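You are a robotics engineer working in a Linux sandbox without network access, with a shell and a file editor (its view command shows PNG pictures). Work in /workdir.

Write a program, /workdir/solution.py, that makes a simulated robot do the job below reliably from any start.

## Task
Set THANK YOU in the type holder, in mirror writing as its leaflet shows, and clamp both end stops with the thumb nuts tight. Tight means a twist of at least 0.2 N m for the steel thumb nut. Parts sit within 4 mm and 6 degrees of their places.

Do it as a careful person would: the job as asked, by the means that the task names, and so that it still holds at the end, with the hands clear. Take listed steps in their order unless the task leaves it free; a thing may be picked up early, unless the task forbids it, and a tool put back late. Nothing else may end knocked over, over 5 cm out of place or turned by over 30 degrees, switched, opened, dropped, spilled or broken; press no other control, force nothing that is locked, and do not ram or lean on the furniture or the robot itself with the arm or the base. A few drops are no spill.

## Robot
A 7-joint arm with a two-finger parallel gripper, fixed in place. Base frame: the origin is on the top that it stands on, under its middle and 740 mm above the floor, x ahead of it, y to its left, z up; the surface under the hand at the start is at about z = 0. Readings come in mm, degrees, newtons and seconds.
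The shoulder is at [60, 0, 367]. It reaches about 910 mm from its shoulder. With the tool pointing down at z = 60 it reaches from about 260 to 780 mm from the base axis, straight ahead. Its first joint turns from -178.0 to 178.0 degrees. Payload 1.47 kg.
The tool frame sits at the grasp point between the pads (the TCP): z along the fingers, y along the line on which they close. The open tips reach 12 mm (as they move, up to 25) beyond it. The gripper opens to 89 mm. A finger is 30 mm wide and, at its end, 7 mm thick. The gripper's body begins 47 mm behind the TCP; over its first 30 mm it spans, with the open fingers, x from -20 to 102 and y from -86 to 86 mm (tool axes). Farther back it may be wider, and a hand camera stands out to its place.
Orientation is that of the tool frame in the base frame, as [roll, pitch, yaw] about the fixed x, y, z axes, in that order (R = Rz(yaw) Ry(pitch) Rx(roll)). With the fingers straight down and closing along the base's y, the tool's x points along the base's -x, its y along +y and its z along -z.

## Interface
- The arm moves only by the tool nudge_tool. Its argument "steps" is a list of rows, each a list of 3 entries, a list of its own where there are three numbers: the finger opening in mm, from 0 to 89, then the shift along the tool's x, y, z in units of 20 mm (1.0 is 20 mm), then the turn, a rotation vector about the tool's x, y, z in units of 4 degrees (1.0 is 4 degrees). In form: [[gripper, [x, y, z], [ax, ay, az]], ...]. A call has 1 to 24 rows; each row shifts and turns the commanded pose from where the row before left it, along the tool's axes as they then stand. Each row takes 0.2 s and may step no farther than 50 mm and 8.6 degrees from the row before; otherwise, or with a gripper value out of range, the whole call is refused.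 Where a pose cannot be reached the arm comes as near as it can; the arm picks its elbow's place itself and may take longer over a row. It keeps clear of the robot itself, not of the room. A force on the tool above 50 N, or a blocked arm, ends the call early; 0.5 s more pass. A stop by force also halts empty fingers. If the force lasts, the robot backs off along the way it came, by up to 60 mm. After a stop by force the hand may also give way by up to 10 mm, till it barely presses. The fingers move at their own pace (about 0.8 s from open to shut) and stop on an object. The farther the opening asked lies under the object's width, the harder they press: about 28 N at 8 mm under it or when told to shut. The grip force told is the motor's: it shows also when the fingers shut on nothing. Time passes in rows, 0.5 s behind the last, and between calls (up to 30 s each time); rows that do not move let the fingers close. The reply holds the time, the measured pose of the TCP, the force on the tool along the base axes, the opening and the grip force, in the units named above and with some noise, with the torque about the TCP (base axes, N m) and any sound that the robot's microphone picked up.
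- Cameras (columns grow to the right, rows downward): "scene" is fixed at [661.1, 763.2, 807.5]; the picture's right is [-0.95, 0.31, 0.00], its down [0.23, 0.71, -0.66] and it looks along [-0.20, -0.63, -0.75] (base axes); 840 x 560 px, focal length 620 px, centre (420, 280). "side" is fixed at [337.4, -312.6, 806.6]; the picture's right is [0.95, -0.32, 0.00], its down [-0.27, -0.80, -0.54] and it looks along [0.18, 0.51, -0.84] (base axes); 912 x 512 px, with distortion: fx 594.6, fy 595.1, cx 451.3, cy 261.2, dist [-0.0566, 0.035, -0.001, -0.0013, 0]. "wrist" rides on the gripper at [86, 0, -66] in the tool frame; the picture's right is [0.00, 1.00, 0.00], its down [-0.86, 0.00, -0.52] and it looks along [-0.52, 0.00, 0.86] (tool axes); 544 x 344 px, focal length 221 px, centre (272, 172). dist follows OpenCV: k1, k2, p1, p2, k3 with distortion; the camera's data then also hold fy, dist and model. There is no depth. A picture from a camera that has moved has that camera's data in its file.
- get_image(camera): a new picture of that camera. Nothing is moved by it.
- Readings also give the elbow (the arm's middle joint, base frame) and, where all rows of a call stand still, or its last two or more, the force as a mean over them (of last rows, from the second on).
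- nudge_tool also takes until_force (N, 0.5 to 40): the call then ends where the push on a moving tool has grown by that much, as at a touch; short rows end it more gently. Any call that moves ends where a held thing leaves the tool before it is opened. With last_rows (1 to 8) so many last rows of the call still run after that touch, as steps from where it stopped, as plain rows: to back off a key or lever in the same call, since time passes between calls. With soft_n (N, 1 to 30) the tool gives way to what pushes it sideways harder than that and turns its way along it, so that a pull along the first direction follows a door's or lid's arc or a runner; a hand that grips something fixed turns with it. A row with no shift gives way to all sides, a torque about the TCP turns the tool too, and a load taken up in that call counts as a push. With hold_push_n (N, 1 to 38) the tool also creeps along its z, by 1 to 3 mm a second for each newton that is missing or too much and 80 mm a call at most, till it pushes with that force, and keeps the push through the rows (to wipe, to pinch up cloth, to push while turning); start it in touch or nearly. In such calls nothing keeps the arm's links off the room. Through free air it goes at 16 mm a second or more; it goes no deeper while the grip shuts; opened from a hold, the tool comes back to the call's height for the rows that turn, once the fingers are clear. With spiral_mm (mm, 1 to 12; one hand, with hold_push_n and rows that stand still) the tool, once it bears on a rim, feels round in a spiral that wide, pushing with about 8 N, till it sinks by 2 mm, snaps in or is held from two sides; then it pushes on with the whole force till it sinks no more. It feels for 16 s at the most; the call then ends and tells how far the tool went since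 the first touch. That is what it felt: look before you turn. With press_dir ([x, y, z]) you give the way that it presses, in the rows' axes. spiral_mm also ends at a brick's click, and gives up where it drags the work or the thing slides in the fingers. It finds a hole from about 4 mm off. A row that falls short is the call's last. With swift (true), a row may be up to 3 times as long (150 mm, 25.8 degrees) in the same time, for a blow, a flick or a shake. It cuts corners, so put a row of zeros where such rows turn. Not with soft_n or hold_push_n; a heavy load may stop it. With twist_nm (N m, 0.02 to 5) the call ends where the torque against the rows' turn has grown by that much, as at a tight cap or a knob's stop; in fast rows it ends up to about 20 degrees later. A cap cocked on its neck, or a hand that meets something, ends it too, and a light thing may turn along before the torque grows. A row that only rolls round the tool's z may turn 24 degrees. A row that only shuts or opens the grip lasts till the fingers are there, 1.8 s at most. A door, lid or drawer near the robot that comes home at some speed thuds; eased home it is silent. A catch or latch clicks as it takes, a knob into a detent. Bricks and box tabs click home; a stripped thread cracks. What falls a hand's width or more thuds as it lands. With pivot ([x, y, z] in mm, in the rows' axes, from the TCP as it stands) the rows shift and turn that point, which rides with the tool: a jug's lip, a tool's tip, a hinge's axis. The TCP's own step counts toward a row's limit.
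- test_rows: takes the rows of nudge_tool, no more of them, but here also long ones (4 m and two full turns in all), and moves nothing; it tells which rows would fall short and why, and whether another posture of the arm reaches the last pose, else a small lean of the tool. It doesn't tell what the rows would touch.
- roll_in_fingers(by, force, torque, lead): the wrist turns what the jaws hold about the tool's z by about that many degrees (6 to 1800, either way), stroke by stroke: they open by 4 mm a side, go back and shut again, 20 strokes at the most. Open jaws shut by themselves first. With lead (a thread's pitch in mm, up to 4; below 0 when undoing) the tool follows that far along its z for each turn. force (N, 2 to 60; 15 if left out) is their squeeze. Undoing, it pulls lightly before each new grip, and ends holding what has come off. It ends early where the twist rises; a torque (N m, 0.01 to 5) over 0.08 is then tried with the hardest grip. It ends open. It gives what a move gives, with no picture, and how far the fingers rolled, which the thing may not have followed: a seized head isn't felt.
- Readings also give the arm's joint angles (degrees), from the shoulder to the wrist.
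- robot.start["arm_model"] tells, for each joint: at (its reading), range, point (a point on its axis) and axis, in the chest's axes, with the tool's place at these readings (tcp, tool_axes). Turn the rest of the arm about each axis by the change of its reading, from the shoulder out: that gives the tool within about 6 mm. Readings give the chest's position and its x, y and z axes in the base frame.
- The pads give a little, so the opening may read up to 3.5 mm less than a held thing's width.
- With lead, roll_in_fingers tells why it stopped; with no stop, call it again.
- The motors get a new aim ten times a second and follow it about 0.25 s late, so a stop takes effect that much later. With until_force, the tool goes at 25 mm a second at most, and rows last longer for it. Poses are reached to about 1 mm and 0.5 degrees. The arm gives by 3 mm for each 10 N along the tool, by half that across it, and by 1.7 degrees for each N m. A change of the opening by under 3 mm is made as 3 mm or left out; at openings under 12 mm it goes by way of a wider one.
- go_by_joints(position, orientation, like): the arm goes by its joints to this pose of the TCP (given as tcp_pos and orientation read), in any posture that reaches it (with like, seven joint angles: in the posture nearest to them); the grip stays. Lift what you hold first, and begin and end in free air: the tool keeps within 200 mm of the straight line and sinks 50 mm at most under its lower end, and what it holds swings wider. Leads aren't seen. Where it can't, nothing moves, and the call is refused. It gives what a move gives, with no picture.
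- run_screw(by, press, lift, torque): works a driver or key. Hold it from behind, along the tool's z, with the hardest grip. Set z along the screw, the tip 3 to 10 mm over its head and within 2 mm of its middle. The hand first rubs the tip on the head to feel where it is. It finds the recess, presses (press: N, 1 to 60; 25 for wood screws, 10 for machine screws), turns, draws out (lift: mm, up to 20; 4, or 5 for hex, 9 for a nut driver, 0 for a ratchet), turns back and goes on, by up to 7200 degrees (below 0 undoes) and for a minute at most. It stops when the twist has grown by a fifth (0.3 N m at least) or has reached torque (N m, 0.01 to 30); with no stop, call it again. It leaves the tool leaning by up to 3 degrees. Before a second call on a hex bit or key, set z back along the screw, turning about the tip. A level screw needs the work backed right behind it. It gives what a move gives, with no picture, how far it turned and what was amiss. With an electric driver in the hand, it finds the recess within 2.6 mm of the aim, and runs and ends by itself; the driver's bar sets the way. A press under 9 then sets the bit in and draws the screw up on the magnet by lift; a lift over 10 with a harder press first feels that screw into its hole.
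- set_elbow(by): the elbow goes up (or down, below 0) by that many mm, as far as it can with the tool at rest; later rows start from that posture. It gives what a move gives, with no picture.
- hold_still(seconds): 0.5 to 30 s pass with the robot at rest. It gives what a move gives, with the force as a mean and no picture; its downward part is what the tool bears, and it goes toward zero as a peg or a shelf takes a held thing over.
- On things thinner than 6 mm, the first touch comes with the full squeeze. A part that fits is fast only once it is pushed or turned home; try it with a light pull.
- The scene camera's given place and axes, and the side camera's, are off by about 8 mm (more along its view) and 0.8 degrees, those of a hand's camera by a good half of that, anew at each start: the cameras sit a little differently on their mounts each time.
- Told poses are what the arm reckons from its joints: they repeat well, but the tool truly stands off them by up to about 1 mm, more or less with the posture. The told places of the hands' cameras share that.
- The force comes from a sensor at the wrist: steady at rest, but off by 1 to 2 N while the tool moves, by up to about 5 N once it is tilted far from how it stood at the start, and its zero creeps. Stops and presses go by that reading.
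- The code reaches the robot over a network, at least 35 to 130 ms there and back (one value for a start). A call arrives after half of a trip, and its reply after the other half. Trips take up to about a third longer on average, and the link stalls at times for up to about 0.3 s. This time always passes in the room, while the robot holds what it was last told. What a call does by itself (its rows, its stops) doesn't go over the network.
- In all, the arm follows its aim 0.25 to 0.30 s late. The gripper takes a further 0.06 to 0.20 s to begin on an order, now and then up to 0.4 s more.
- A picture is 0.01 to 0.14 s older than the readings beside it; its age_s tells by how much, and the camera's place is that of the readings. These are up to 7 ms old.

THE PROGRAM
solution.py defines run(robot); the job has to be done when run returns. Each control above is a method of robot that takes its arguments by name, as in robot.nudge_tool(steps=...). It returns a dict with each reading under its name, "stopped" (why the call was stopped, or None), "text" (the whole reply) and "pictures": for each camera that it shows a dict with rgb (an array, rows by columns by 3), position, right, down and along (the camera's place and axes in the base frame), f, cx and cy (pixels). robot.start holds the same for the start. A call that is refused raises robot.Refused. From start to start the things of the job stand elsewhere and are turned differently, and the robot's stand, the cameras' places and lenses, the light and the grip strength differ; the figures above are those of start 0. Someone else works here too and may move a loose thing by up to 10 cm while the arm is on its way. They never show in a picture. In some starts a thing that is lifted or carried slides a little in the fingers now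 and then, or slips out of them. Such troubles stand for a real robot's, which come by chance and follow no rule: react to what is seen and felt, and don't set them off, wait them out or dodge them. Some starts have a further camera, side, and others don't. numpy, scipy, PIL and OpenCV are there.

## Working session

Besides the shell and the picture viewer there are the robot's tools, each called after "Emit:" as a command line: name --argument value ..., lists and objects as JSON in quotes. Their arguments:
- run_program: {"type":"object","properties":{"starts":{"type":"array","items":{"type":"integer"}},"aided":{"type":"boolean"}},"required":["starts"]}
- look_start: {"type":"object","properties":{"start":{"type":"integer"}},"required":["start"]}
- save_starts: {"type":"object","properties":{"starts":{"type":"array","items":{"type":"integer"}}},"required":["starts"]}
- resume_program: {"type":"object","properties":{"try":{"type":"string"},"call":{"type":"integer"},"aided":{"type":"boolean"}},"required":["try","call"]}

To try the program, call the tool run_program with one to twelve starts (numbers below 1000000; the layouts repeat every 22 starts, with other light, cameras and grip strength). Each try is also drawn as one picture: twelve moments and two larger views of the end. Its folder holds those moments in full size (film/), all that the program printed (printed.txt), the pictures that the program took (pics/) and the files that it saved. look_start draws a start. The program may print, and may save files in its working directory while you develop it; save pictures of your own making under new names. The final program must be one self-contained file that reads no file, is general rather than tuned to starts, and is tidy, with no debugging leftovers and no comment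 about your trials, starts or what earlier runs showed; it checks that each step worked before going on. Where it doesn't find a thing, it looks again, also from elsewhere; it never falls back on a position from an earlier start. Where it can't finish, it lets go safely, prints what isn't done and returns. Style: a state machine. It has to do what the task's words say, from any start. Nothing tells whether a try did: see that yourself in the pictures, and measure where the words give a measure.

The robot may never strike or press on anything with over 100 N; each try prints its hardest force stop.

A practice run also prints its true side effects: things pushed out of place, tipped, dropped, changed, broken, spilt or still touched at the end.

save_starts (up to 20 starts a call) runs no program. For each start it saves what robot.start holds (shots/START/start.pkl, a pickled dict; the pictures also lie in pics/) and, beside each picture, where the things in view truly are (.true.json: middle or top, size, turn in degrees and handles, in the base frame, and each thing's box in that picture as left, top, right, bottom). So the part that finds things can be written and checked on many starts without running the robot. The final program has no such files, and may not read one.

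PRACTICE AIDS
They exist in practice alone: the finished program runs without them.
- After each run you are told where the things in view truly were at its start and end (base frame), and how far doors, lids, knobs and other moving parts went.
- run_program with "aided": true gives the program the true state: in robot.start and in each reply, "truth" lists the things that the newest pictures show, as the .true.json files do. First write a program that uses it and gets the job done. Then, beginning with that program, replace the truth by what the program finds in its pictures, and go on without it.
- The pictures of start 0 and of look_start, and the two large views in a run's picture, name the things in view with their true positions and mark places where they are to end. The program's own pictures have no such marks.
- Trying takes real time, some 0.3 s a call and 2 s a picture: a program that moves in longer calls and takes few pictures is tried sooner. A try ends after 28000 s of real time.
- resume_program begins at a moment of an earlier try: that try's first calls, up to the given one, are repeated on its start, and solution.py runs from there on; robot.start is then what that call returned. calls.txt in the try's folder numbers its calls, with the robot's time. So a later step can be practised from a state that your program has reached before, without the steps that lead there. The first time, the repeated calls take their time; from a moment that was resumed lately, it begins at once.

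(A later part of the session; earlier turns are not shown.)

```bash
cd /workdir; wc -l dev/src/*.py; cat dev/src/80_job.py
```

```text
   75 dev/src/10_geometry.py
   79 dev/src/20_parts.py
  132 dev/src/30_arm.py
  125 dev/src/40_view.py
   90 dev/src/45_holder.py
  177 dev/src/50_shapes.py
   56 dev/src/55_fallen.py
  178 dev/src/60_robot.py
  154 dev/src/65_room.py
  193 dev/src/70_plans.py
  499 dev/src/80_job.py
 1758 total
# ---------------------------------------------------------------- the job

SETBACKS_PER_PART, SETBACKS_IN_ALL = 20, 120
AROUND = range(0, 360, 30)
STROKE = 216


class Job:
    """The state machine: each state is a method that returns the next one."""

    def __init__(self, robot):
        self.arm, self.room = Arm(robot), Room()
        self.planner = Planner(self.arm, self.room)
        self.setbacks = self.all_setbacks = 0
        self.misses = 0         # grasps of this part that came to nothing
        self.doubt = False      # whether what has been set needs looking over
        self.overviews = []     # pictures that have not yet been gone through for loose things
        self.thing = None       # the part that is being fetched or sought
        self.leads = []         # points at which it may lie
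        self.grasp = None
        self.as_gripped = None  # a picture of it in the fingers, and its pixels
        self.seat = None        # its pose to be in the holder's frame

    def run(self):
        state = self.survey
        while state is not None:
            dbg(state.__name__, self.thing and self.thing.name, self.arm.pose)  #D
            globals().get('STATE', [0])[0] = f"{state.__name__} {self.thing and self.thing.name}"  #D
            try:
                state = state()
            except Slipped:
                state = self.lost
            except (Stuck, self.arm.robot.Refused) as reason:
                state = self.give_up(reason)

    # ------------------------------------------------------------ helpers

    def setback(self, reason, state):
        """Counts something that didn't work, and goes on with the state that mends it."""
        dbg('!', len(self.room.built), reason)  #D
        self.setbacks += 1
        self.all_setbacks += 1
        if self.setbacks > SETBACKS_PER_PART or self.all_setbacks > SETBACKS_IN_ALL:
            raise Stuck(reason)
        return state

    def place(self):
        return next(place for name, place in self.room.todo() if name == self.thing.name)

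    def go(self, options):
        """Goes to the first of these (pose, joints) that there is a way to."""
        obstacles = self.room.obstacles()
        if not obstacles.hand_clear(self.arm.pose, self.arm.width):
            self.arm.slide(backed_off(self.arm.aim, 40))
        return any(self.arm.travel(pose, joints, obstacles) for pose, joints in itertools.islice(options, 6))

    def views_of(self, target, distance, *sides, slant=15):
        """A picture of a point from each of these ranges of headings that the hand can get to."""
        obstacles, views = self.room.obstacles(), []
        for headings in sides:
            if any(self.go(self.arm.viewpoints(target, distance + more, slant, obstacles, headings))
                   for more in (0, 35, 70)):
                views.append(self.arm.look())
        return views

    def views_round(self, target, distance, count, slant=15):
        first = yaw_of(self.arm.pose) + 25 * self.setbacks
        sides = (first + 360 * i / count + np.array([0, 25, -25, 50, -50]) for i in range(count))
        return self.views_of(target, distance, *sides, slant=slant)

    def sweep(self):
        """Pictures of the whole work place from high up; each sweep is taken from other places."""
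        ahead = apply(self.room.leaflet, 96 * X)[:2] - SHOULDER
        bearings = np.degrees(np.arctan2(ahead[1], ahead[0])) + np.linspace(-62, 62, 5)
        radius = (420, 480, 360)[self.setbacks % 3]
        views = []
        for index in sorted(range(5), reverse=self.arm.joints[0] > bearings[2]):
            poses = [shift(SHOULDER, 0) @ turn(Z, np.clip(bearings[index], -limit, limit)) @ shift(radius, 0, 330)
                     @ hand_down(-90 if index > 2 else 90, 18) for limit in (112, 100, 88)]
            if self.go(self.arm.reachable(poses, self.room.obstacles())):
                views.append(self.arm.look())
        return views

    def measure_holder(self):
        """Finds the holder anew after it has moved."""
        before = self.room.holder
        views = self.views_round(before[:3, 3], 300, 3)
        holder = find_holder(views, self.room.leaflet)[0] if views else before
        found = False
        for view in views + self.views_of(holder[:3, 3], 200, yaw_of(holder) + np.array([60, 90, 120, 240, 270, 300])):
            fitted = fit_holder(view, holder, (16, 8, 3))
            if fitted is not None:
                holder, found = fitted, True
        if found:
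            self.room.holder = holder @ turn(Z, 180 * (holder[:3, 0] @ before[:3, 0] < 0))
        dbg('  holder anew', found, self.room.holder)  #D

    def tool_at(self, x=0.0, y=0.0, z=0.0):
        """The tool's pose for the held part standing so far off its place, along the axes of that place."""
        place = self.place()
        return self.room.holder @ place @ shift(x, y, z) @ inverse(place) @ self.seat @ self.grasp.tool

    def nut_grip(self):
        """The tool's pose, at its present heading, for turning the nut on its stud."""
        place = self.room.holder @ self.place()
        return shift(lifted(place @ setting_grasps("nut")[0], 1.5)[:3, 3]) @ hand_down(yaw_of(self.arm.pose))

    def off_place(self):
        """How far the held part is from its place, along the axes of that place."""
        return (inverse(self.room.holder @ self.place()) @ self.arm.pose @ inverse(self.grasp.tool))[:3, 3]

    def lower(self, seated):
        """Lowers the held part, feeling past what it catches on; True if it comes within `seated` of its place."""
        for _ in range(4):
            self.arm.slide(lifted(self.arm.aim, -self.off_place()[2] - 2), 1.2, until_force=4)
            dbg('  down', self.off_place(), self.arm.force)  #D
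            if self.off_place()[2] < seated:
                return True
            self.arm.feel_in()
            dbg('! felt', self.thing.name, self.off_place(), self.arm.stopped)  #D
        return False

    def let_go(self):
        self.arm.load = None
        self.arm.grip(self.arm.width + 10)
        self.arm.slide(backed_off(self.arm.aim, APPROACH))

    # ------------------------------------------------------------ getting to know the table

    def survey(self):
        self.arm.slide(lifted(self.arm.aim, max(0, 330 - self.arm.pose[2, 3])), 40)
        self.arm.grip(37)
        scene = View(self.arm.robot.get_image(camera="scene")["pictures"]["scene"])
        self.room.holder = None
        self.room.leaflet, score = find_leaflet([scene])
        dbg('  leaflet', self.room.leaflet, score)  #D
        if score < 0.5:
            self.arm.slide(turn(Z, -20 * np.sign(self.arm.pose[1, 3])) @ self.arm.aim)
            return self.setback("the leaflet was not found", self.survey)
        self.overviews = self.sweep()
        holder, score = find_holder(self.overviews, self.room.leaflet) if self.overviews else (None, 0)
        dbg('  holder', holder, score, len(self.overviews))  #D
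        if score < 0.4:
            return self.setback("the holder was not found", self.survey)
        self.room.holder = holder
        return self.calibrate

    def calibrate(self):
        """Measures the holder, and with it how the hand's camera sits."""
        holder, views = self.room.holder, []
        for x, y, heading, distance in ((70, 0, 90, 230), (0, 60, 0, 200), (-70, 0, 270, 230), (0, -60, 180, 200)):
            headings = yaw_of(holder) + heading + np.array([0, 25, -25])
            views += self.views_of(apply(holder, (x, y, 12)), distance + 15 * self.setbacks, headings)
        mount, holder, error = calibrate(views, self.overviews, holder) if len(views) > 2 else (None, None, np.inf)
        dbg('  calibrated', mount, holder, error, len(views))  #D
        if error > 0.8:
            return self.setback("the holder could not be measured", self.survey)
        self.arm.mount, self.room.holder = mount, holder
        self.room.leaflet = find_leaflet(self.overviews, self.room.leaflet)[0]
        self.room.map_clutter(self.overviews + views)
        self.overviews += views
        return self.inspect

    def inspect(self):
        """Looks from close by at the next thing that isn't known yet."""
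        while self.overviews:
            self.room.notice(self.overviews.pop(0))
        unknown = [thing for thing in self.room.things if thing.name is None and thing.looks < 3]
        if not unknown:
            dbg('  things', *[f"{t.name}{t.pose[:2, 3].round().astype(int).tolist()}" for t in self.room.things])  #D
            return self.choose
        thing = min(unknown, key=lambda thing: gap(thing.pose, self.arm.pose))
        headings = yaw_of(self.arm.pose) + np.arange(90, 271, 30) if thing.looks else AROUND
        thing.looks += 1
        dbg('  look at', thing.pose, thing.looks)  #D
        self.overviews = self.views_of(thing.pose[:3, 3], 190 - 20 * thing.looks, headings)
        return self.inspect

    def make_room(self):
        """Draws the holder a little way, to where the hand can work on all of it."""
        self.arm.grip(46)
        for start, end, joints in itertools.islice(self.planner.pulls(), 4):
            if self.go([(backed_off(start, APPROACH), joints)]):
                break
        else:
            raise Stuck("the holder stands where the hand cannot work on it")
        dbg('  pull', start, end)  #D
        if self.arm.slide(start, 4, until_force=8):
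            self.arm.grip(0)
            self.arm.slide(end, 2)
            for _ in range(2):
                self.arm.slide(shift((end - self.arm.pose)[:2, 3], 0) @ self.arm.aim, 2)
            dbg('  pulled', self.arm.width, self.arm.pose, self.arm.force)  #D
            self.arm.slide(self.arm.pose, 2)
            self.arm.grip(46)
        self.arm.slide(backed_off(self.arm.aim, APPROACH))
        self.arm.grip(37)
        self.measure_holder()
        return self.setback("the holder stands in the way of the hand", self.choose)

    # ------------------------------------------------------------ finding a part again

    def lost(self):
        self.arm.grip(37)
        self.arm.slide(backed_off(self.arm.aim, 30))
        self.thing.pose = self.arm.pose @ inverse(self.grasp.tool)
        self.doubt = True
        return self.setback(f"the {self.thing.name} slipped out of the fingers", self.search)

    def search(self):
        """Looks for a part round where it last was, and then all over the table."""
        name, near = self.thing.name, self.thing.pose[:3, 3] * (1, 1, 0)
        self.room.strike(self.thing)
        self.overviews = self.views_round(near, 280, 2)
        self.leads = self.room.find_strays(self.overviews, name, near, 180)
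        if not self.leads or self.thing.looks:
            self.overviews += self.sweep()
            self.room.map_clutter(self.overviews)
            self.leads = self.room.find_strays(self.overviews, name, near, 800)
        if name == "nut" and (self.thing.looks or self.room.over_holder(self.thing.pose)):
            # Steel doesn't stand out on the holder, so there it is sought by its shape alone.
            stud = self.room.holder @ self.place()
            self.leads += list(apply(stud, [(0, 0, 5), (-24, 0, 5), (-8, 24, -8), (-8, -24, -8)]))
        return self.examine

    def examine(self):
        """Looks from all sides at the next lead, to see if it is the part and how it lies."""
        name = self.thing.name
        if not self.leads:
            return self.setback(f"the {name} was not found", self.inspect)
        lead = self.leads.pop(0)
        views = self.views_round(lead, 140, 3, slant=40)
        for spot in self.room.find_strays(views, name, lead, 40)[:1] + [lead]:
            pose = self.room.examine(views, name, spot)
            if pose is None:
                continue
            if name == "nut" and gap(pose, self.room.holder @ self.place()) < 3 and abs(pose[2, 2]) > 0.97:
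                return self.return_to_nut
            self.room.enter(name, pose)
            return self.inspect
        return self.examine

    # ------------------------------------------------------------ fetching a part

    def choose(self):
        """Picks what is to be done next."""
        needed = [name for name, _ in self.room.todo()]
        in_the_way = [thing for thing in self.room.things if thing.name in needed and self.room.over_holder(thing.pose)]
        if in_the_way:
            # The highest first, and of those in the channel the last of the line.
            self.thing = max(in_the_way, key=lambda thing: (inverse(self.room.holder) @ thing.pose)[:3, 3] @ (-1, 0, 30))
            return self.approach
        known = [thing for thing in self.room.things if [thing.name] == needed[:1]]
        if needed and not known:
            self.thing = Thing(needed[0], self.room.holder)
            self.thing.looks = 1
            return self.search
        if self.doubt:
            return self.review
        if not needed:
            return self.finish
        if not self.planner.workable(self.room.holder):
            return self.make_room
        self.thing = min(known, key=lambda thing: (thing.standing(), gap(thing.pose, self.arm.pose)))
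        return self.approach

    def approach(self):
        """Brings the open hand before the part, and measures where that is now."""
        thing, passed_over = self.thing, self.misses // 2
        grasps = itertools.chain(self.planner.direct_grasps(thing, self.place()), self.planner.fetching_grasps(thing))
        for self.grasp in itertools.islice(grasps, passed_over, passed_over + 6):
            if abs(self.grasp.opening - self.arm.opening) > 1:
                self.arm.grip(self.grasp.opening)
            if self.go([(backed_off(thing.pose @ self.grasp.tool, APPROACH), self.grasp.joints)]):
                break
        else:
            self.misses = 0
            return self.setback(f"the {thing.name} cannot be reached", self.search)
        view, before = self.arm.look(), thing.pose
        score, pose = self.room.measure(view, thing.name, before)
        dbg('  measured', score, inverse(before) @ pose, self.grasp.direct, self.grasp.opening, self.grasp.lean)  #D
        if score > (GOOD_FIT[thing.name] if thing.standing() else FAIR_FIT):
            self.misses += 1
            return self.setback(f"the {thing.name} is no longer where it was seen", self.search)
        thing.pose = pose
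        if gap(before, pose) > 3 or norm(turn_between(before, pose)) > 6:
            self.misses += 1
            return self.setback(f"the {thing.name} has moved", self.approach)
        return self.take

    def miss(self, reason, state):
        """Lets go of a grasp that came to nothing."""
        self.misses += 1
        self.arm.grip(self.grasp.opening)
        self.arm.slide(backed_off(self.thing.pose @ self.grasp.tool, APPROACH))
        return self.setback(reason, state)

    def take(self):
        """Grips the part, measures how it sits in the fingers, and lifts it."""
        name, hand = self.thing.name, self.thing.pose @ self.grasp.tool
        self.arm.slide(backed_off(hand, 30))
        if not self.arm.slide(hand, 4, until_force=6):
            return self.miss(f"the fingers met something beside the {name}", self.search)
        self.arm.grip(0)
        if self.arm.width < 10:
            return self.miss(f"the fingers shut on nothing in place of the {name}", self.search)
        tool = self.grasp.tool @ shift(0, 0, (inverse(hand) @ self.arm.pose)[2, 3])
        if self.grasp.direct:
            view, held = self.arm.look(), self.arm.pose @ inverse(tool)
            patch = Patch(view, view.mask(apply(held, body(name)), 4), self.room.solids(but=self.thing.pose))
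            score, pose = fit([patch], name, lambda v: self.arm.pose @ shift(v[0], v[1], 0) @ inverse(tool), 2)
            thinner = width_across(name, tool) - self.arm.width
            dbg('  gripped', thinner, score, (inverse(self.arm.pose) @ pose)[:3, 3] - inverse(tool)[:3, 3])  #D
            if abs(thinner) > 2.5 or gap(held, pose) > 2.5 or score > FAIR_FIT:
                return self.miss(f"the {name} does not sit right in the fingers", self.approach)
            tool = inverse(pose) @ self.arm.pose
            self.as_gripped = view, view.mask(apply(pose, body(name)), 1)
        self.grasp = self.grasp._replace(tool=tool)
        self.room.strike(self.thing)
        self.misses, self.arm.load = 0, apply(inverse(tool), body(name))
        self.arm.slide(lifted(hand, 45), 12)
        return self.carry if self.grasp.direct else self.setback(f"the {name} lies awkwardly", self.set_down)

    def set_down(self):
        """Puts the held part on a free spot, from where it can be taken with a better grasp."""
        if not any(self.go(self.planner.set_downs(self.thing.name, self.grasp, place)) for place in (self.place(), None)):
            raise Stuck(f"there is no free spot for the {self.thing.name}")
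        self.arm.slide(lifted(self.arm.aim, -40), 2, until_force=3)
        self.thing.pose = self.arm.pose @ inverse(self.grasp.tool)
        dbg('  put', self.thing.pose, self.thing.pose[2, :3])  #D
        self.let_go()
        self.leads = [self.thing.pose[:3, 3]]
        return self.examine

    # ------------------------------------------------------------ setting it

    def carry(self):
        """Brings the part above its place, and checks both."""
        name, place = self.thing.name, self.place()
        seats = self.planner.seats(name, place, self.grasp.tool, self.room.holder, self.room.obstacles([]))
        for self.seat, joints in sorted(seats, key=lambda seat: abs(seat[1][6])):
            if self.go([(self.tool_at(z=hover_height(name, place)), joints)]):
                break
        else:
            return self.setback(f"there is no way to the place of the {name}", self.set_down)
        view = self.arm.look()
        if has_slid(*self.as_gripped, view):
            return self.setback(f"the {name} has slid in the fingers", self.set_down)
        view.usable &= ~view.mask(apply(self.arm.pose, self.arm.load), 4)
        holder = fit_holder(view, self.room.holder)
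        dbg('  holder', None if holder is None else inverse(self.room.holder) @ holder)  #D
        if holder is None or gap(holder, self.room.holder) > 3:
            self.measure_holder()
            return self.setback("the holder is not where it was", self.carry)
        self.room.holder = holder
        return {"stop": self.insert_stop, "nut": self.insert_nut}.get(name, self.insert_type)

    def withdraw(self):
        """Takes a part that doesn't go in out again, to grip it anew."""
        self.arm.slide(lifted(self.arm.aim, hover_height(self.thing.name, self.place()) - self.off_place()[2]), 5)
        self.doubt = True
        return self.setback(f"the {self.thing.name} does not go into its place", self.set_down)

    def insert_type(self):
        """Lowers a type into the channel a little short of the line, then slides it up to its neighbour."""
        self.arm.slide(self.tool_at(x=-4, z=30))
        self.arm.slide(self.tool_at(x=-4, z=14), 6)
        if not self.lower(3):
            return self.withdraw
        _, y, z = self.off_place()
        self.arm.slide(self.tool_at(0.3, y, z + 0.3), 1)
        dbg('  slid', self.off_place(), self.arm.force)  #D
        self.let_go()
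        return self.check

    def insert_stop(self):
        """Brings a stop up to the end of the line, then lowers it over its stud."""
        self.arm.slide(self.tool_at(x=3, z=38))
        self.arm.slide(self.tool_at(x=3, z=28), 4)
        self.arm.slide(self.tool_at(z=28), 1.5)
        if not self.lower(2):
            return self.withdraw
        self.let_go()
        return self.check

    def insert_nut(self):
        self.arm.slide(self.tool_at(z=15), 4)
        if not self.lower(8):
            return self.withdraw
        self.arm.load = None
        return self.run_down

    def return_to_nut(self):
        """Goes to a nut that sits on its stud already."""
        self.arm.grip(36)
        above, obstacles = lifted(self.nut_grip(), 30), self.room.obstacles()
        poses = (above @ turn(Z, angle) for angle in (0, 180))
        if not self.go(self.arm.reachable(poses, obstacles)):
            raise Stuck("there is no way to a nut on its stud")
        if not self.arm.slide(self.nut_grip(), 3, until_force=6):
            self.arm.slide(lifted(self.arm.aim, APPROACH))
            return self.setback("the fingers met something beside a nut", self.search)
        return self.run_down

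    def regrip_nut(self):
        """Opens, turns the hand back and shuts on the nut again; gives the twist that the grip alone makes."""
        self.arm.grip(36)
        self.arm.roll(-self.arm.joints[6] - STROKE / 2)
        self.arm.aim = self.arm.pose
        self.arm.slide(self.nut_grip(), 5)
        zero = self.arm.twist
        self.arm.grip(0)
        return self.arm.twist - zero

    def run_down(self):
        """Turns the nut down its thread, stroke by stroke, until it bears on the stop."""
        for _ in range(18):
            self.regrip_nut()
            if not self.arm.roll(STROKE, sink=0.1, twist_nm=0.12):
                dbg('  strokes', _ + 1)  #D
                return self.tighten
        self.let_go()
        return self.setback("a nut does not take its thread", self.search)

    def tighten(self):
        """Twists the nut slowly until the wrist has twice felt well over 0.2 N m, then feels how high it stands."""
        felt = 0
        for twist in (0.4, 0.4, 0.33, 0.33, 0.29, 0.29, 0.26, 0.26, 0.23, 0.23, 0.23):
            if felt < 2:
                more = max(twist - self.regrip_nut(), 0.1)
                start = self.arm.joints[6]  #D
                felt += not self.arm.roll(48, 4, twist_nm=more) and "torque" in self.arm.stopped
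                dbg('  proof', twist, felt, self.arm.joints[6] - start, more)  #D
        self.arm.grip(36)
        self.arm.slide(lifted(self.arm.aim, 16))
        self.arm.grip(13)
        self.arm.slide(lifted(self.arm.aim, -10), 1.2, until_force=3)
        height = self.arm.pose[2, 3] - finger_reach(13) - self.place()[2, 3] - SIZES["nut"][2] / 2
        dbg('  height', height)  #D
        self.arm.slide(lifted(self.arm.aim, 8))
        if not felt or height > 3:
            return self.setback("a nut does not come tight", self.run_down)
        self.arm.grip(37)
        self.arm.slide(lifted(self.arm.aim, 35))
        return self.check

    # ------------------------------------------------------------ checking

    def check(self):
        """Makes sure from a picture that the part sits in its place."""
        name = self.thing.name
        self.thing.pose = self.room.holder @ self.place()
        if not self.room.shows([self.arm.look()], name, self.place()):
            return self.setback(f"the {name} is not seen in its place", self.search)
        self.room.built.append((name, self.place()))
        self.setbacks = 0
        self.doubt |= name == "U" or not self.room.todo()
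        return self.choose

    def review(self):
        """Looks over all that is set; what is out of place is to be done again, with all that came after it."""
        self.doubt, built = False, self.room.built
        sides = (yaw_of(self.room.holder) + side + np.array([0, 25, -25, 55, -55]) for side in (90, 270))
        views = self.views_of(apply(self.room.holder, 40 * Z), 170, *sides) if built else []
        if not views:
            return self.choose
        holder = fit_holder(views[-1], self.room.holder)
        if holder is None or gap(holder, self.room.holder) > 1.5:
            self.measure_holder()
        offsets = [self.room.offset_of(views, *part) for part in built]
        dbg('  review', len(views), offsets)  #D
        good = next((index for index, offset in enumerate(offsets) if offset != 0), len(built))
        if good == len(built):
            return self.choose
        self.room.built, reason = built[:good], f"the {built[good][0]} has left its place"
        if built[-1][0] == "nut":
            raise Stuck(reason)
        for (name, place), offset in zip(built[good:], offsets[good:]):
            if offset is not None:
                self.room.enter(name, self.room.holder @ place @ shift(offset, 0, 0))
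        self.setbacks = 0
        return self.setback(reason, self.choose)

    def finish(self):
        print("THANK YOU is set and both end stops are clamped.")

    def give_up(self, reason):
        """Puts down what the hand holds, draws it clear and tells what is left."""
        dbg('! GIVE UP', reason)  #D
        with contextlib.suppress(Stuck, Slipped, self.arm.robot.Refused):
            if self.arm.load is not None:
                self.go(self.planner.set_downs(self.thing.name, self.grasp))
                self.arm.slide(lifted(self.arm.aim, -self.arm.pose[2, 3]), 3, until_force=3)
            self.let_go()
        print(f"Not done: {', '.join(name for name, _ in self.room.todo())}; {reason}.")


def run(robot):
    Job(robot).run()
```

```bash
cd /workdir; cat dev/src/65_room.py; cat dev/src/70_plans.py
```

```text
# ---------------------------------------------------------------- what is known of the table

GOOD_FIT = dict.fromkeys(GLYPHS, 0.42) | dict(space=0.36, stop=0.6, nut=0.6)
FAIR_FIT = 0.75


class Room:
    def __init__(self):
        self.leaflet = None
        self.holder = None
        self.things = []
        self.built = []
        self.heights = np.zeros((MAP_CELLS, MAP_CELLS), np.float32)
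        self.bounds = np.full(MAP_CELLS ** 2, 280, np.float32)

    def todo(self):
        return list(jobs())[len(self.built):]

    def strike(self, thing):
        self.things = [other for other in self.things if other is not thing]

    def enter(self, name, pose):
        """Lists a part, in place of what was thought to be there and of where it was thought to be."""
        self.things = [thing for thing in self.things if gap(thing.pose, pose) > (13 if thing.name else 25)
                       and not (thing.name == name and name in GLYPHS)] + [Thing(name, pose)]

    def fixed(self):
        """(name, pose) of the holder's pieces and of what has been set in it."""
        return [] if self.holder is None else [(name, self.holder @ at) for name, at in HOLDER_PIECES + self.built]

    def loose(self):
        return [(thing.name, thing.pose) for thing in self.things if thing.name]

    def solids(self, but=None):
        """(name, pose) of all that is known in detail, except for the part that stands at the pose `but`."""
        return [(name, pose) for name, pose in self.fixed() + self.loose()
                if but is None or name not in PARTS or norm((pose - but)[:3, 3]) > 6]

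    def over_holder(self, pose, margin=0):
        return (abs((inverse(self.holder) @ pose)[:2, 3]) < np.array(HOLDER_SIZE[:2]) / 2 + margin).all()

    def obstacles(self, solids=None):
        """What the hand must not touch; of the known solids all, or those given."""
        length, width = LEAFLET_SIZE
        blocks = [block(self.leaflet @ LEAFLET_FACE @ shift(length / 2, 0, -15), (length, width, 30), 10),
                  block(self.leaflet @ shift(700, 0, 500), (1000, 4000, 2000), 5)]
        blocks += [block(flat(*thing.pose[:2, 3]), (0, 0, 10), 20) for thing in self.things if thing.name is None]
        blocks += [block(pose, SIZES[name], 2) for name, pose in (self.solids() if solids is None else solids)]
        return Obstacles(blocks, self.heights)

    def map_clutter(self, views):
        """Bounds the height of all large things without a model: there is nothing where bare table shows through."""
        axis = (np.arange(MAP_CELLS) - MAP_CELLS // 2) * MAP_CELL
        cells = grid(axis, axis, (0,))
        for level in (200, 150, 110, 80, 55, 30, 0):
            through = sum(view.sample(view.table, cells + level * Z) for view in views) > 0
            self.bounds[through] = np.minimum(self.bounds[through], level)
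        known = ((self.holder, (170, 70)), (self.leaflet @ shift(50, 0, 0), (100, 240)), (shift(0, 40, 0), (190, 225)))
        for pose, half in known:
            self.bounds[(abs(apply(inverse(pose), cells)[:, :2]) < half).all(1)] = 0
        self.heights = cv2.morphologyEx(self.bounds.reshape(MAP_CELLS, -1), cv2.MORPH_OPEN, np.ones((7, 7)))

    def measure(self, view, name, pose):
        """The misfit and the pose of a part that should stand about at `pose`."""
        pixels = view.mask(apply(pose, body(name)), 5)
        if (pixels & view.usable).sum() < 200:
            return np.inf, pose
        return settle([Patch(view, pixels, self.solids(but=pose))], name, pose)

    def shows(self, views, name, place):
        """True if one of the pictures shows the part in this place in the holder."""
        return any(likeness(view, name, self.holder @ place) > (0.68 if name in GLYPHS else 0.45) for view in views)

    def offset_of(self, views, name, place):
        """How far along the channel from its place a part stands, in steps of 5 mm; None if it isn't seen there."""
        offsets = (0,) if name in ("stop", "nut") else sorted(range(-25, 26, 5), key=abs)
        return next((x for x in offsets if self.shows(views, name, place @ shift(x, 0, 0))), None)

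    def forget_gone(self, view):
        """Strikes off the things in whose place the picture shows bare table."""
        probes = grid((-3, 3), (-3, 3), (0, 5))
        self.things = [thing for thing in self.things if not view.sample(view.table, thing.pose[:3, 3] + probes).all()]

    def notice(self, view):
        """Brings the list of upright loose things up to date with a picture."""
        self.forget_gone(view)
        holder = view.covered(self.fixed(), 3)
        for blob, spot in blobs(view, ~view.table & ~holder):
            halo = grown(blob, 2)
            if (norm(spot[:2] - SHOULDER) > 900 or self.heights[map_cells(spot[None])] > 0
                    or (halo & ~view.usable).any() or halo[[0, -1]].any() or halo[:, [0, -1]].any()):
                continue
            there = [thing for thing in self.things if view.sample(halo, thing.pose[:3, 3])]
            distance = norm(spot - view.place)
            plain = distance < 250 and view.place[2] > 0.62 * distance
            if plain and not any(thing.name for thing in there) and self.read(view, blob, there):
                continue
            if not there and (view.brass[blob].mean() > 0.5 or not (halo & holder).any()):
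                self.things.append(Thing(None, shift(spot)))

    def read(self, view, blob, there):
        """Lists the part that a blob shows, in place of what was thought to be there; False if it isn't plain."""
        readings = recognise(Patch(view, grown(blob, 4), self.solids()))
        score, pose, name = readings[0]
        rival = min(entry[0] for entry in readings if entry[2] != name)
        dbg('    read', name, pose, score, rival)  #D
        if score > GOOD_FIT[name] or rival < 1.15 * score:
            return False
        self.things = [thing for thing in self.things if thing not in there]
        self.enter(name, pose)
        return True

    def strays(self, view, name):
        """The pixels of lumps that nothing known accounts for, and whose colour suits the part."""
        solids, (length, width) = self.solids(), LEAFLET_SIZE
        parts = view.covered([solid for solid in solids if solid[0] in PARTS], 3)
        line = view.covered([solid for solid in solids if solid[0] in (*GLYPHS, "space")], -2)
        odd = np.where(view.covered(self.fixed(), 2), view.brass | view.black, ~view.table) & ~parts
        odd &= ~view.mask(apply(self.leaflet @ LEAFLET_FACE, grid((0, length), (-width / 2, width / 2), (0,))), 4)
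        odd |= line & (view.grey if name == "nut" else view.black & ~grown(view.brass, 4))
        found = np.zeros_like(odd)
        for blob, _ in blobs(view, odd):
            if (view.brass[blob].mean() > 0.06) == (name not in ("stop", "nut")):
                found |= blob
        return found

    def find_strays(self, views, name, near, reach):
        """Points within reach at which the pictures show a stray part, the surest first."""
        across = np.arange(-reach, reach, 2 + reach / 100)
        points = grid(across + near[0], across + near[1], (7, 12, 18, 25, 32, 40, 50))
        points = points[self.heights[map_cells(points)] == 0]
        votes, found = np.zeros(len(points)), []
        for view in views:
            blur = 6 * view.focal / view.place[2]
            votes += view.sample(cv2.GaussianBlur(self.strays(view, name).astype(np.float32), (0, 0), blur), points)
        while len(found) < 3 and (votes > 0.55).any():
            found.append(points[votes.argmax()])
            dbg('  stray', found[-1], votes.max())  #D
            votes[norm(points - found[-1], axis=1) < 55] = 0
        return found

    def examine(self, views, name, spot):
        """The pose of a part that lies near a point, any way up; None if the pictures don't show one that could lie so."""
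        radius = norm(SIZES[name]) / 2 + 4
        ball = spot + radius * Rotation.create_group("I").apply((0.36, 0.48, 0.8))
        masks = [(view, view.mask(ball)) for view in views]
        patches = [Patch(view, mask, self.solids()) for view, mask in masks if (mask & view.usable).sum() > 300]
        score, pose = locate(patches, name, spot) if patches else (np.inf, None)
        dbg('! examined', name, pose, 0 if pose is None else pose[2, :3], score, len(views))  #D
        if score > FAIR_FIT:
            return None
        points = apply(pose, body(name, 5))
        propped = not clear_of(points, self.obstacles().blocks, 4)
        return pose if propped or np.allclose(pose, lying(name, pose), atol=0.1) else None
# ---------------------------------------------------------------- grasps and places

APPROACH = 50
TIP = finger_reach(21)
TILTS = (0, 15, -15, 25, -25, 35, -35, 45, 55)
TWO_WAY = ("N", "O", "space")

# A way to take a part: the tool's pose in the part's frame, the opening and the joints for the approach,
# the hand's tilt at which the part stands level on the table again, and whether it can be set so.
Grasp = collections.namedtuple("Grasp", "tool opening joints lean direct")


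def backed_off(pose, by):
    return pose @ shift(0, 0, -by)


def lifted(pose, by):
    return shift(0, 0, by) @ pose


def approach(pose):
    return [backed_off(pose, by) for by in (APPROACH, 25, 12, 0)]


def setting_grasps(name):
    """Tool poses, in the part's frame, with which it can be set into the holder."""
    width, _, height = SIZES[name]
    if name == "nut":
        return [shift(0, 0, 3 + TIP - height / 2) @ hand_down(heading) for heading in range(0, 360, 30)]
    if name == "stop":
        return [shift(STOP_HOLE - 3, 0, 6.2 + TIP - height / 2) @ hand_down(heading) for heading in (0, 180)]
    # The fingers are wider than a type; they stand out only on the side where the line is still open.
    grasps = [shift(width / 2 - 16.5, 0, 10.2 + TIP - height / 2) @ hand_down(heading) for heading in (0, 180)]
    return grasps + [turn(Z, 180) @ grasp for grasp in grasps if name in TWO_WAY]


def hover_height(name, place):
    """How far above its place a part is clear of all that is in the holder."""
    return 50 - (place[2, 3] - SIZES[name][2] / 2)


def width_across(name, tool):
    return np.ptp(body(name) @ tool[:3, 1])


def on_table(name, tool, lean):
    """The pose of a part so held, standing on the table at the origin under a hand of this tilt."""
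    pose = hand_down(0, lean) @ inverse(tool)
    return shift(-pose[:2, 3], -apply(pose, body(name))[:, 2].min()) @ pose


def release_tilt(lean):
    """The nearest tilt that the table leaves room for; the part tips the rest of the way by itself."""
    return np.clip(lean, min(TILTS), max(TILTS))


def hand_frames(thing):
    """(cost, tool pose at the part's middle in its frame) for all ways in which the fingers might close on it."""
    nut = thing.name == "nut"
    axes = [apply(turn(Z, angle), X) for angle in range(0, 360, 15)] if nut else [X, -X, Y, -Y, Z, -Z]
    for axis, skew in itertools.product(axes, (0,) if nut else (0, 15, -15, 28, -28)):
        across = apply(turn(Z, skew), thing.pose[:3, :3] @ axis)
        if abs(across[2]) > 0.65:
            continue
        down = (across[2] * across - Z) / np.sqrt(1 - across[2] ** 2)
        frame = np.eye(4)
        frame[:3, :3] = thing.pose[:3, :3].T @ np.c_[np.cross(across, down), across, down]
        for tilt in TILTS:
            cost = abs(tilt) + 2 * abs(skew) + 100 * abs(across[2]) + max(width_across(thing.name, frame) - 30, 0)
            yield cost, frame @ turn(Y, tilt)


def leans(name, tool):
    """(cost, tilt of the hand) for each face on which a part so held can be put down."""
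    for up in (Z, -Z) if name == "nut" else (X, -X, Y, -Y, Z, -Z):
        x, y, z = up @ tool[:3, :3]
        lean = np.degrees(np.arctan2(x, -z))
        short = abs(lean - release_tilt(lean))
        if abs(y) < 0.25 and short < 22:
            yield 400 * turns_to_right(name, hand_down(0, lean) @ inverse(tool)) + 0.3 * abs(lean) + 3 * short, lean


class Planner:
    def __init__(self, arm, room):
        self.arm, self.room = arm, room

    def seats(self, name, place, tool, holder, obstacles):
        """(pose of the part, joints above it) for each way to set a part so held into its place."""
        spins = (180 * (name in TWO_WAY and tool[0, 3] > 0),)
        for spin in (-yaw_of(tool), 180 - yaw_of(tool)) if name == "nut" else spins:
            seat = place @ turn(Z, spin)
            hand = holder @ seat @ tool
            sweep = range(0, 360, 15) if name == "nut" else ()
            if all(obstacles.hand_clear(hand @ turn(Z, angle), 37) for angle in sweep):
                joints = self.arm.posture([lifted(hand, hover_height(name, place)), hand], obstacles, 32)
                if joints is not None:
                    yield seat, joints

    def workable(self, holder):
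        """True if all the rest can be set with the holder standing so."""
        obstacles = self.room.obstacles([])
        return all(any(any(self.seats(name, place, tool, holder, obstacles)) for tool in setting_grasps(name)[:2])
                   for name, place in self.room.todo()[::-1])

    def reach_for(self, thing, tool, obstacles, lean, direct):
        """The grasp with this tool pose, if the hand can come in to it and shut."""
        width, hand = width_across(thing.name, tool), thing.pose @ tool
        if obstacles.hand_clear(hand, width):
            for play, spare in ((16, 5), (10, 3), (6, 0)):
                if obstacles.hand_clear(hand, width + play + spare):
                    joints = self.arm.posture(approach(hand), obstacles, width + play)
                    if joints is not None:
                        return Grasp(tool, width + play, joints, lean, direct)
        return None

    def direct_grasps(self, thing, place):
        """Grasps that take the part straight into the holder, best first."""
        obstacles, found = self.room.obstacles(self.room.solids(but=thing.pose)), []
        for tool in setting_grasps(thing.name) if thing.standing() else ():
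            grasp = self.reach_for(thing, tool, obstacles, 0, True)
            seat = grasp and next(self.seats(thing.name, place, tool, self.room.holder, self.room.obstacles([])), None)
            if seat:
                wrists = np.array([grasp.joints[6], seat[1][6]])
                cost = 0.3 * self.arm.effort(grasp.joints) + 4 * np.maximum(abs(wrists) - 120, 0).sum()
                # With the camera on a stop's outer side the holder's end is in the picture.
                found.append((cost - 5 * grasp.opening - 200 * (thing.name == "stop") * tool[0, 0], grasp))
        return [grasp for _, grasp in sorted(found, key=lambda entry: entry[0])]

    def fetching_grasps(self, thing):
        """Any grasps, also with a leaning hand, that can bring the part to a better spot or right it; best first."""
        name, obstacles = thing.name, self.room.obstacles(self.room.solids(but=thing.pose))
        asides = (0, 4, -4, 9, -9) + (18, -18, 26, -26) * (name == "stop")
        options = [(cost + more + 2 * abs(aside), frame @ shift(aside, 0, 0), lean)
                   for cost, frame in hand_frames(thing) for more, lean in leans(name, frame) for aside in asides]
        for _, frame, lean in sorted(options, key=lambda entry: entry[0]):
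            for depth in (8, 5.5, 3.5, 1.5, -0.5, -2.5):
                tool = frame @ shift(0, 0, depth - TIP)
                x, _, z = apply(inverse(tool), body(name, 7)).T
                if ((abs(x) < 15) & (z < TIP)).mean() < 0.2:
                    break
                fingers = hand_points(round(width_across(name, tool)))
                put_down = on_table(name, tool, release_tilt(lean)) @ tool
                if clear_of(apply(put_down, fingers), [TABLE]) and obstacles.clear(apply(thing.pose @ tool, fingers)):
                    grasp = self.reach_for(thing, tool, obstacles, lean, False)
                    if grasp and grasp.joints[3] > 25 and abs(grasp.joints[6]) < 160:
                        yield grasp
                    break

    def free_spots(self, near, room_around):
        """Points of bare table that are well clear of everything, the nearest first."""
        obstacles = self.room.obstacles()
        spots = grid(np.arange(-200, 750, 25), np.arange(-650, 700, 25), (8,))
        out = norm(spots[:, :2] - SHOULDER, axis=1)
        spots = spots[(out > 280) & (out < 620)]
        around = grid(*[(-room_around, 0, room_around)] * 2, (0,))
        for spot in spots[np.argsort(norm(spots[:, :2] - near[:2, 3], axis=1))]:
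            if obstacles.clear(spot[None], room_around, [PLATE]) and obstacles.clear(spot + around):
                yield spot

    def set_downs(self, name, grasp, place=None):
        """(pose of the hand, joints) above spots for the held part, from which it can go straight to `place`."""
        obstacles, heading = self.room.obstacles(), yaw_of(self.arm.pose)
        level, released = (on_table(name, grasp.tool, lean) for lean in (grasp.lean, release_tilt(grasp.lean)))
        choosy = place is not None and turns_to_right(name, level) == 0
        spots = itertools.chain(*(itertools.islice(self.free_spots(self.arm.pose, room), 0, 180, 3) for room in (55, 38)))
        for spot in spots:
            for spin in (0, 30, -30, 60, -60, 90, -90, 135, -135, 180):
                there = flat(*spot[:2], heading + spin)
                hand = lifted(there @ released @ grasp.tool, 3)
                joints = self.arm.posture([lifted(hand, 32), *approach(hand)[::-1]], obstacles, self.arm.width + 10)
                if joints is not None and joints[3] < 152 and abs(joints[6]) < 150 and (
                        not choosy or self.direct_grasps(Thing(name, there @ level), place)):
                    yield lifted(hand, 32), joints
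                    break

    def pulls(self):
        """Ways to draw the holder by its walls to where it can be worked on: (tool pose, its end, joints); least first."""
        holder, obstacles = self.room.holder, self.room.obstacles(self.room.loose())
        footprint = grid(np.linspace(-1, 1, 23) * HOLDER_SIZE[0] / 2, np.linspace(-1, 1, 6) * HOLDER_SIZE[1] / 2, (9,))
        changes = grid(np.arange(-80, 81, 8), np.arange(-80, 81, 8), np.arange(-25, 26, 5))
        # The fingers can turn the holder only while it slides.
        changes = changes[norm(changes[:, :2], axis=1) > np.maximum(3 * abs(changes[:, 2]), 10)]
        grips = [shift(x, 0, 15) @ hand_down(heading, tilt) @ shift(0, 0, -TIP + abs(tilt) / -4)
                 for tilt in (0, 15, -15) for x in (0, 30, -30, 58, -58) for heading in (0, 180)]
        for change in sorted(changes, key=lambda change: norm(change * (1, 1, 1.5))):
            stages = [holder @ flat(*change * share) for share in (0.5, 1)]
            sways = (shift(x, y, 0) @ stages[1] for x, y in ((0, 0), (4, 4), (4, -4), (-4, 4), (-4, -4)))
            if all(obstacles.clear(apply(stage, footprint), 2) for stage in stages) and all(map(self.workable, sways)):
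                for grip in grips:
                    joints = self.arm.posture(approach(holder @ grip) + [stages[1] @ grip], obstacles, 46)
                    if joints is not None and abs(joints[6]) < 140:
                        yield holder @ grip, stages[1] @ grip, joints
                        break
```

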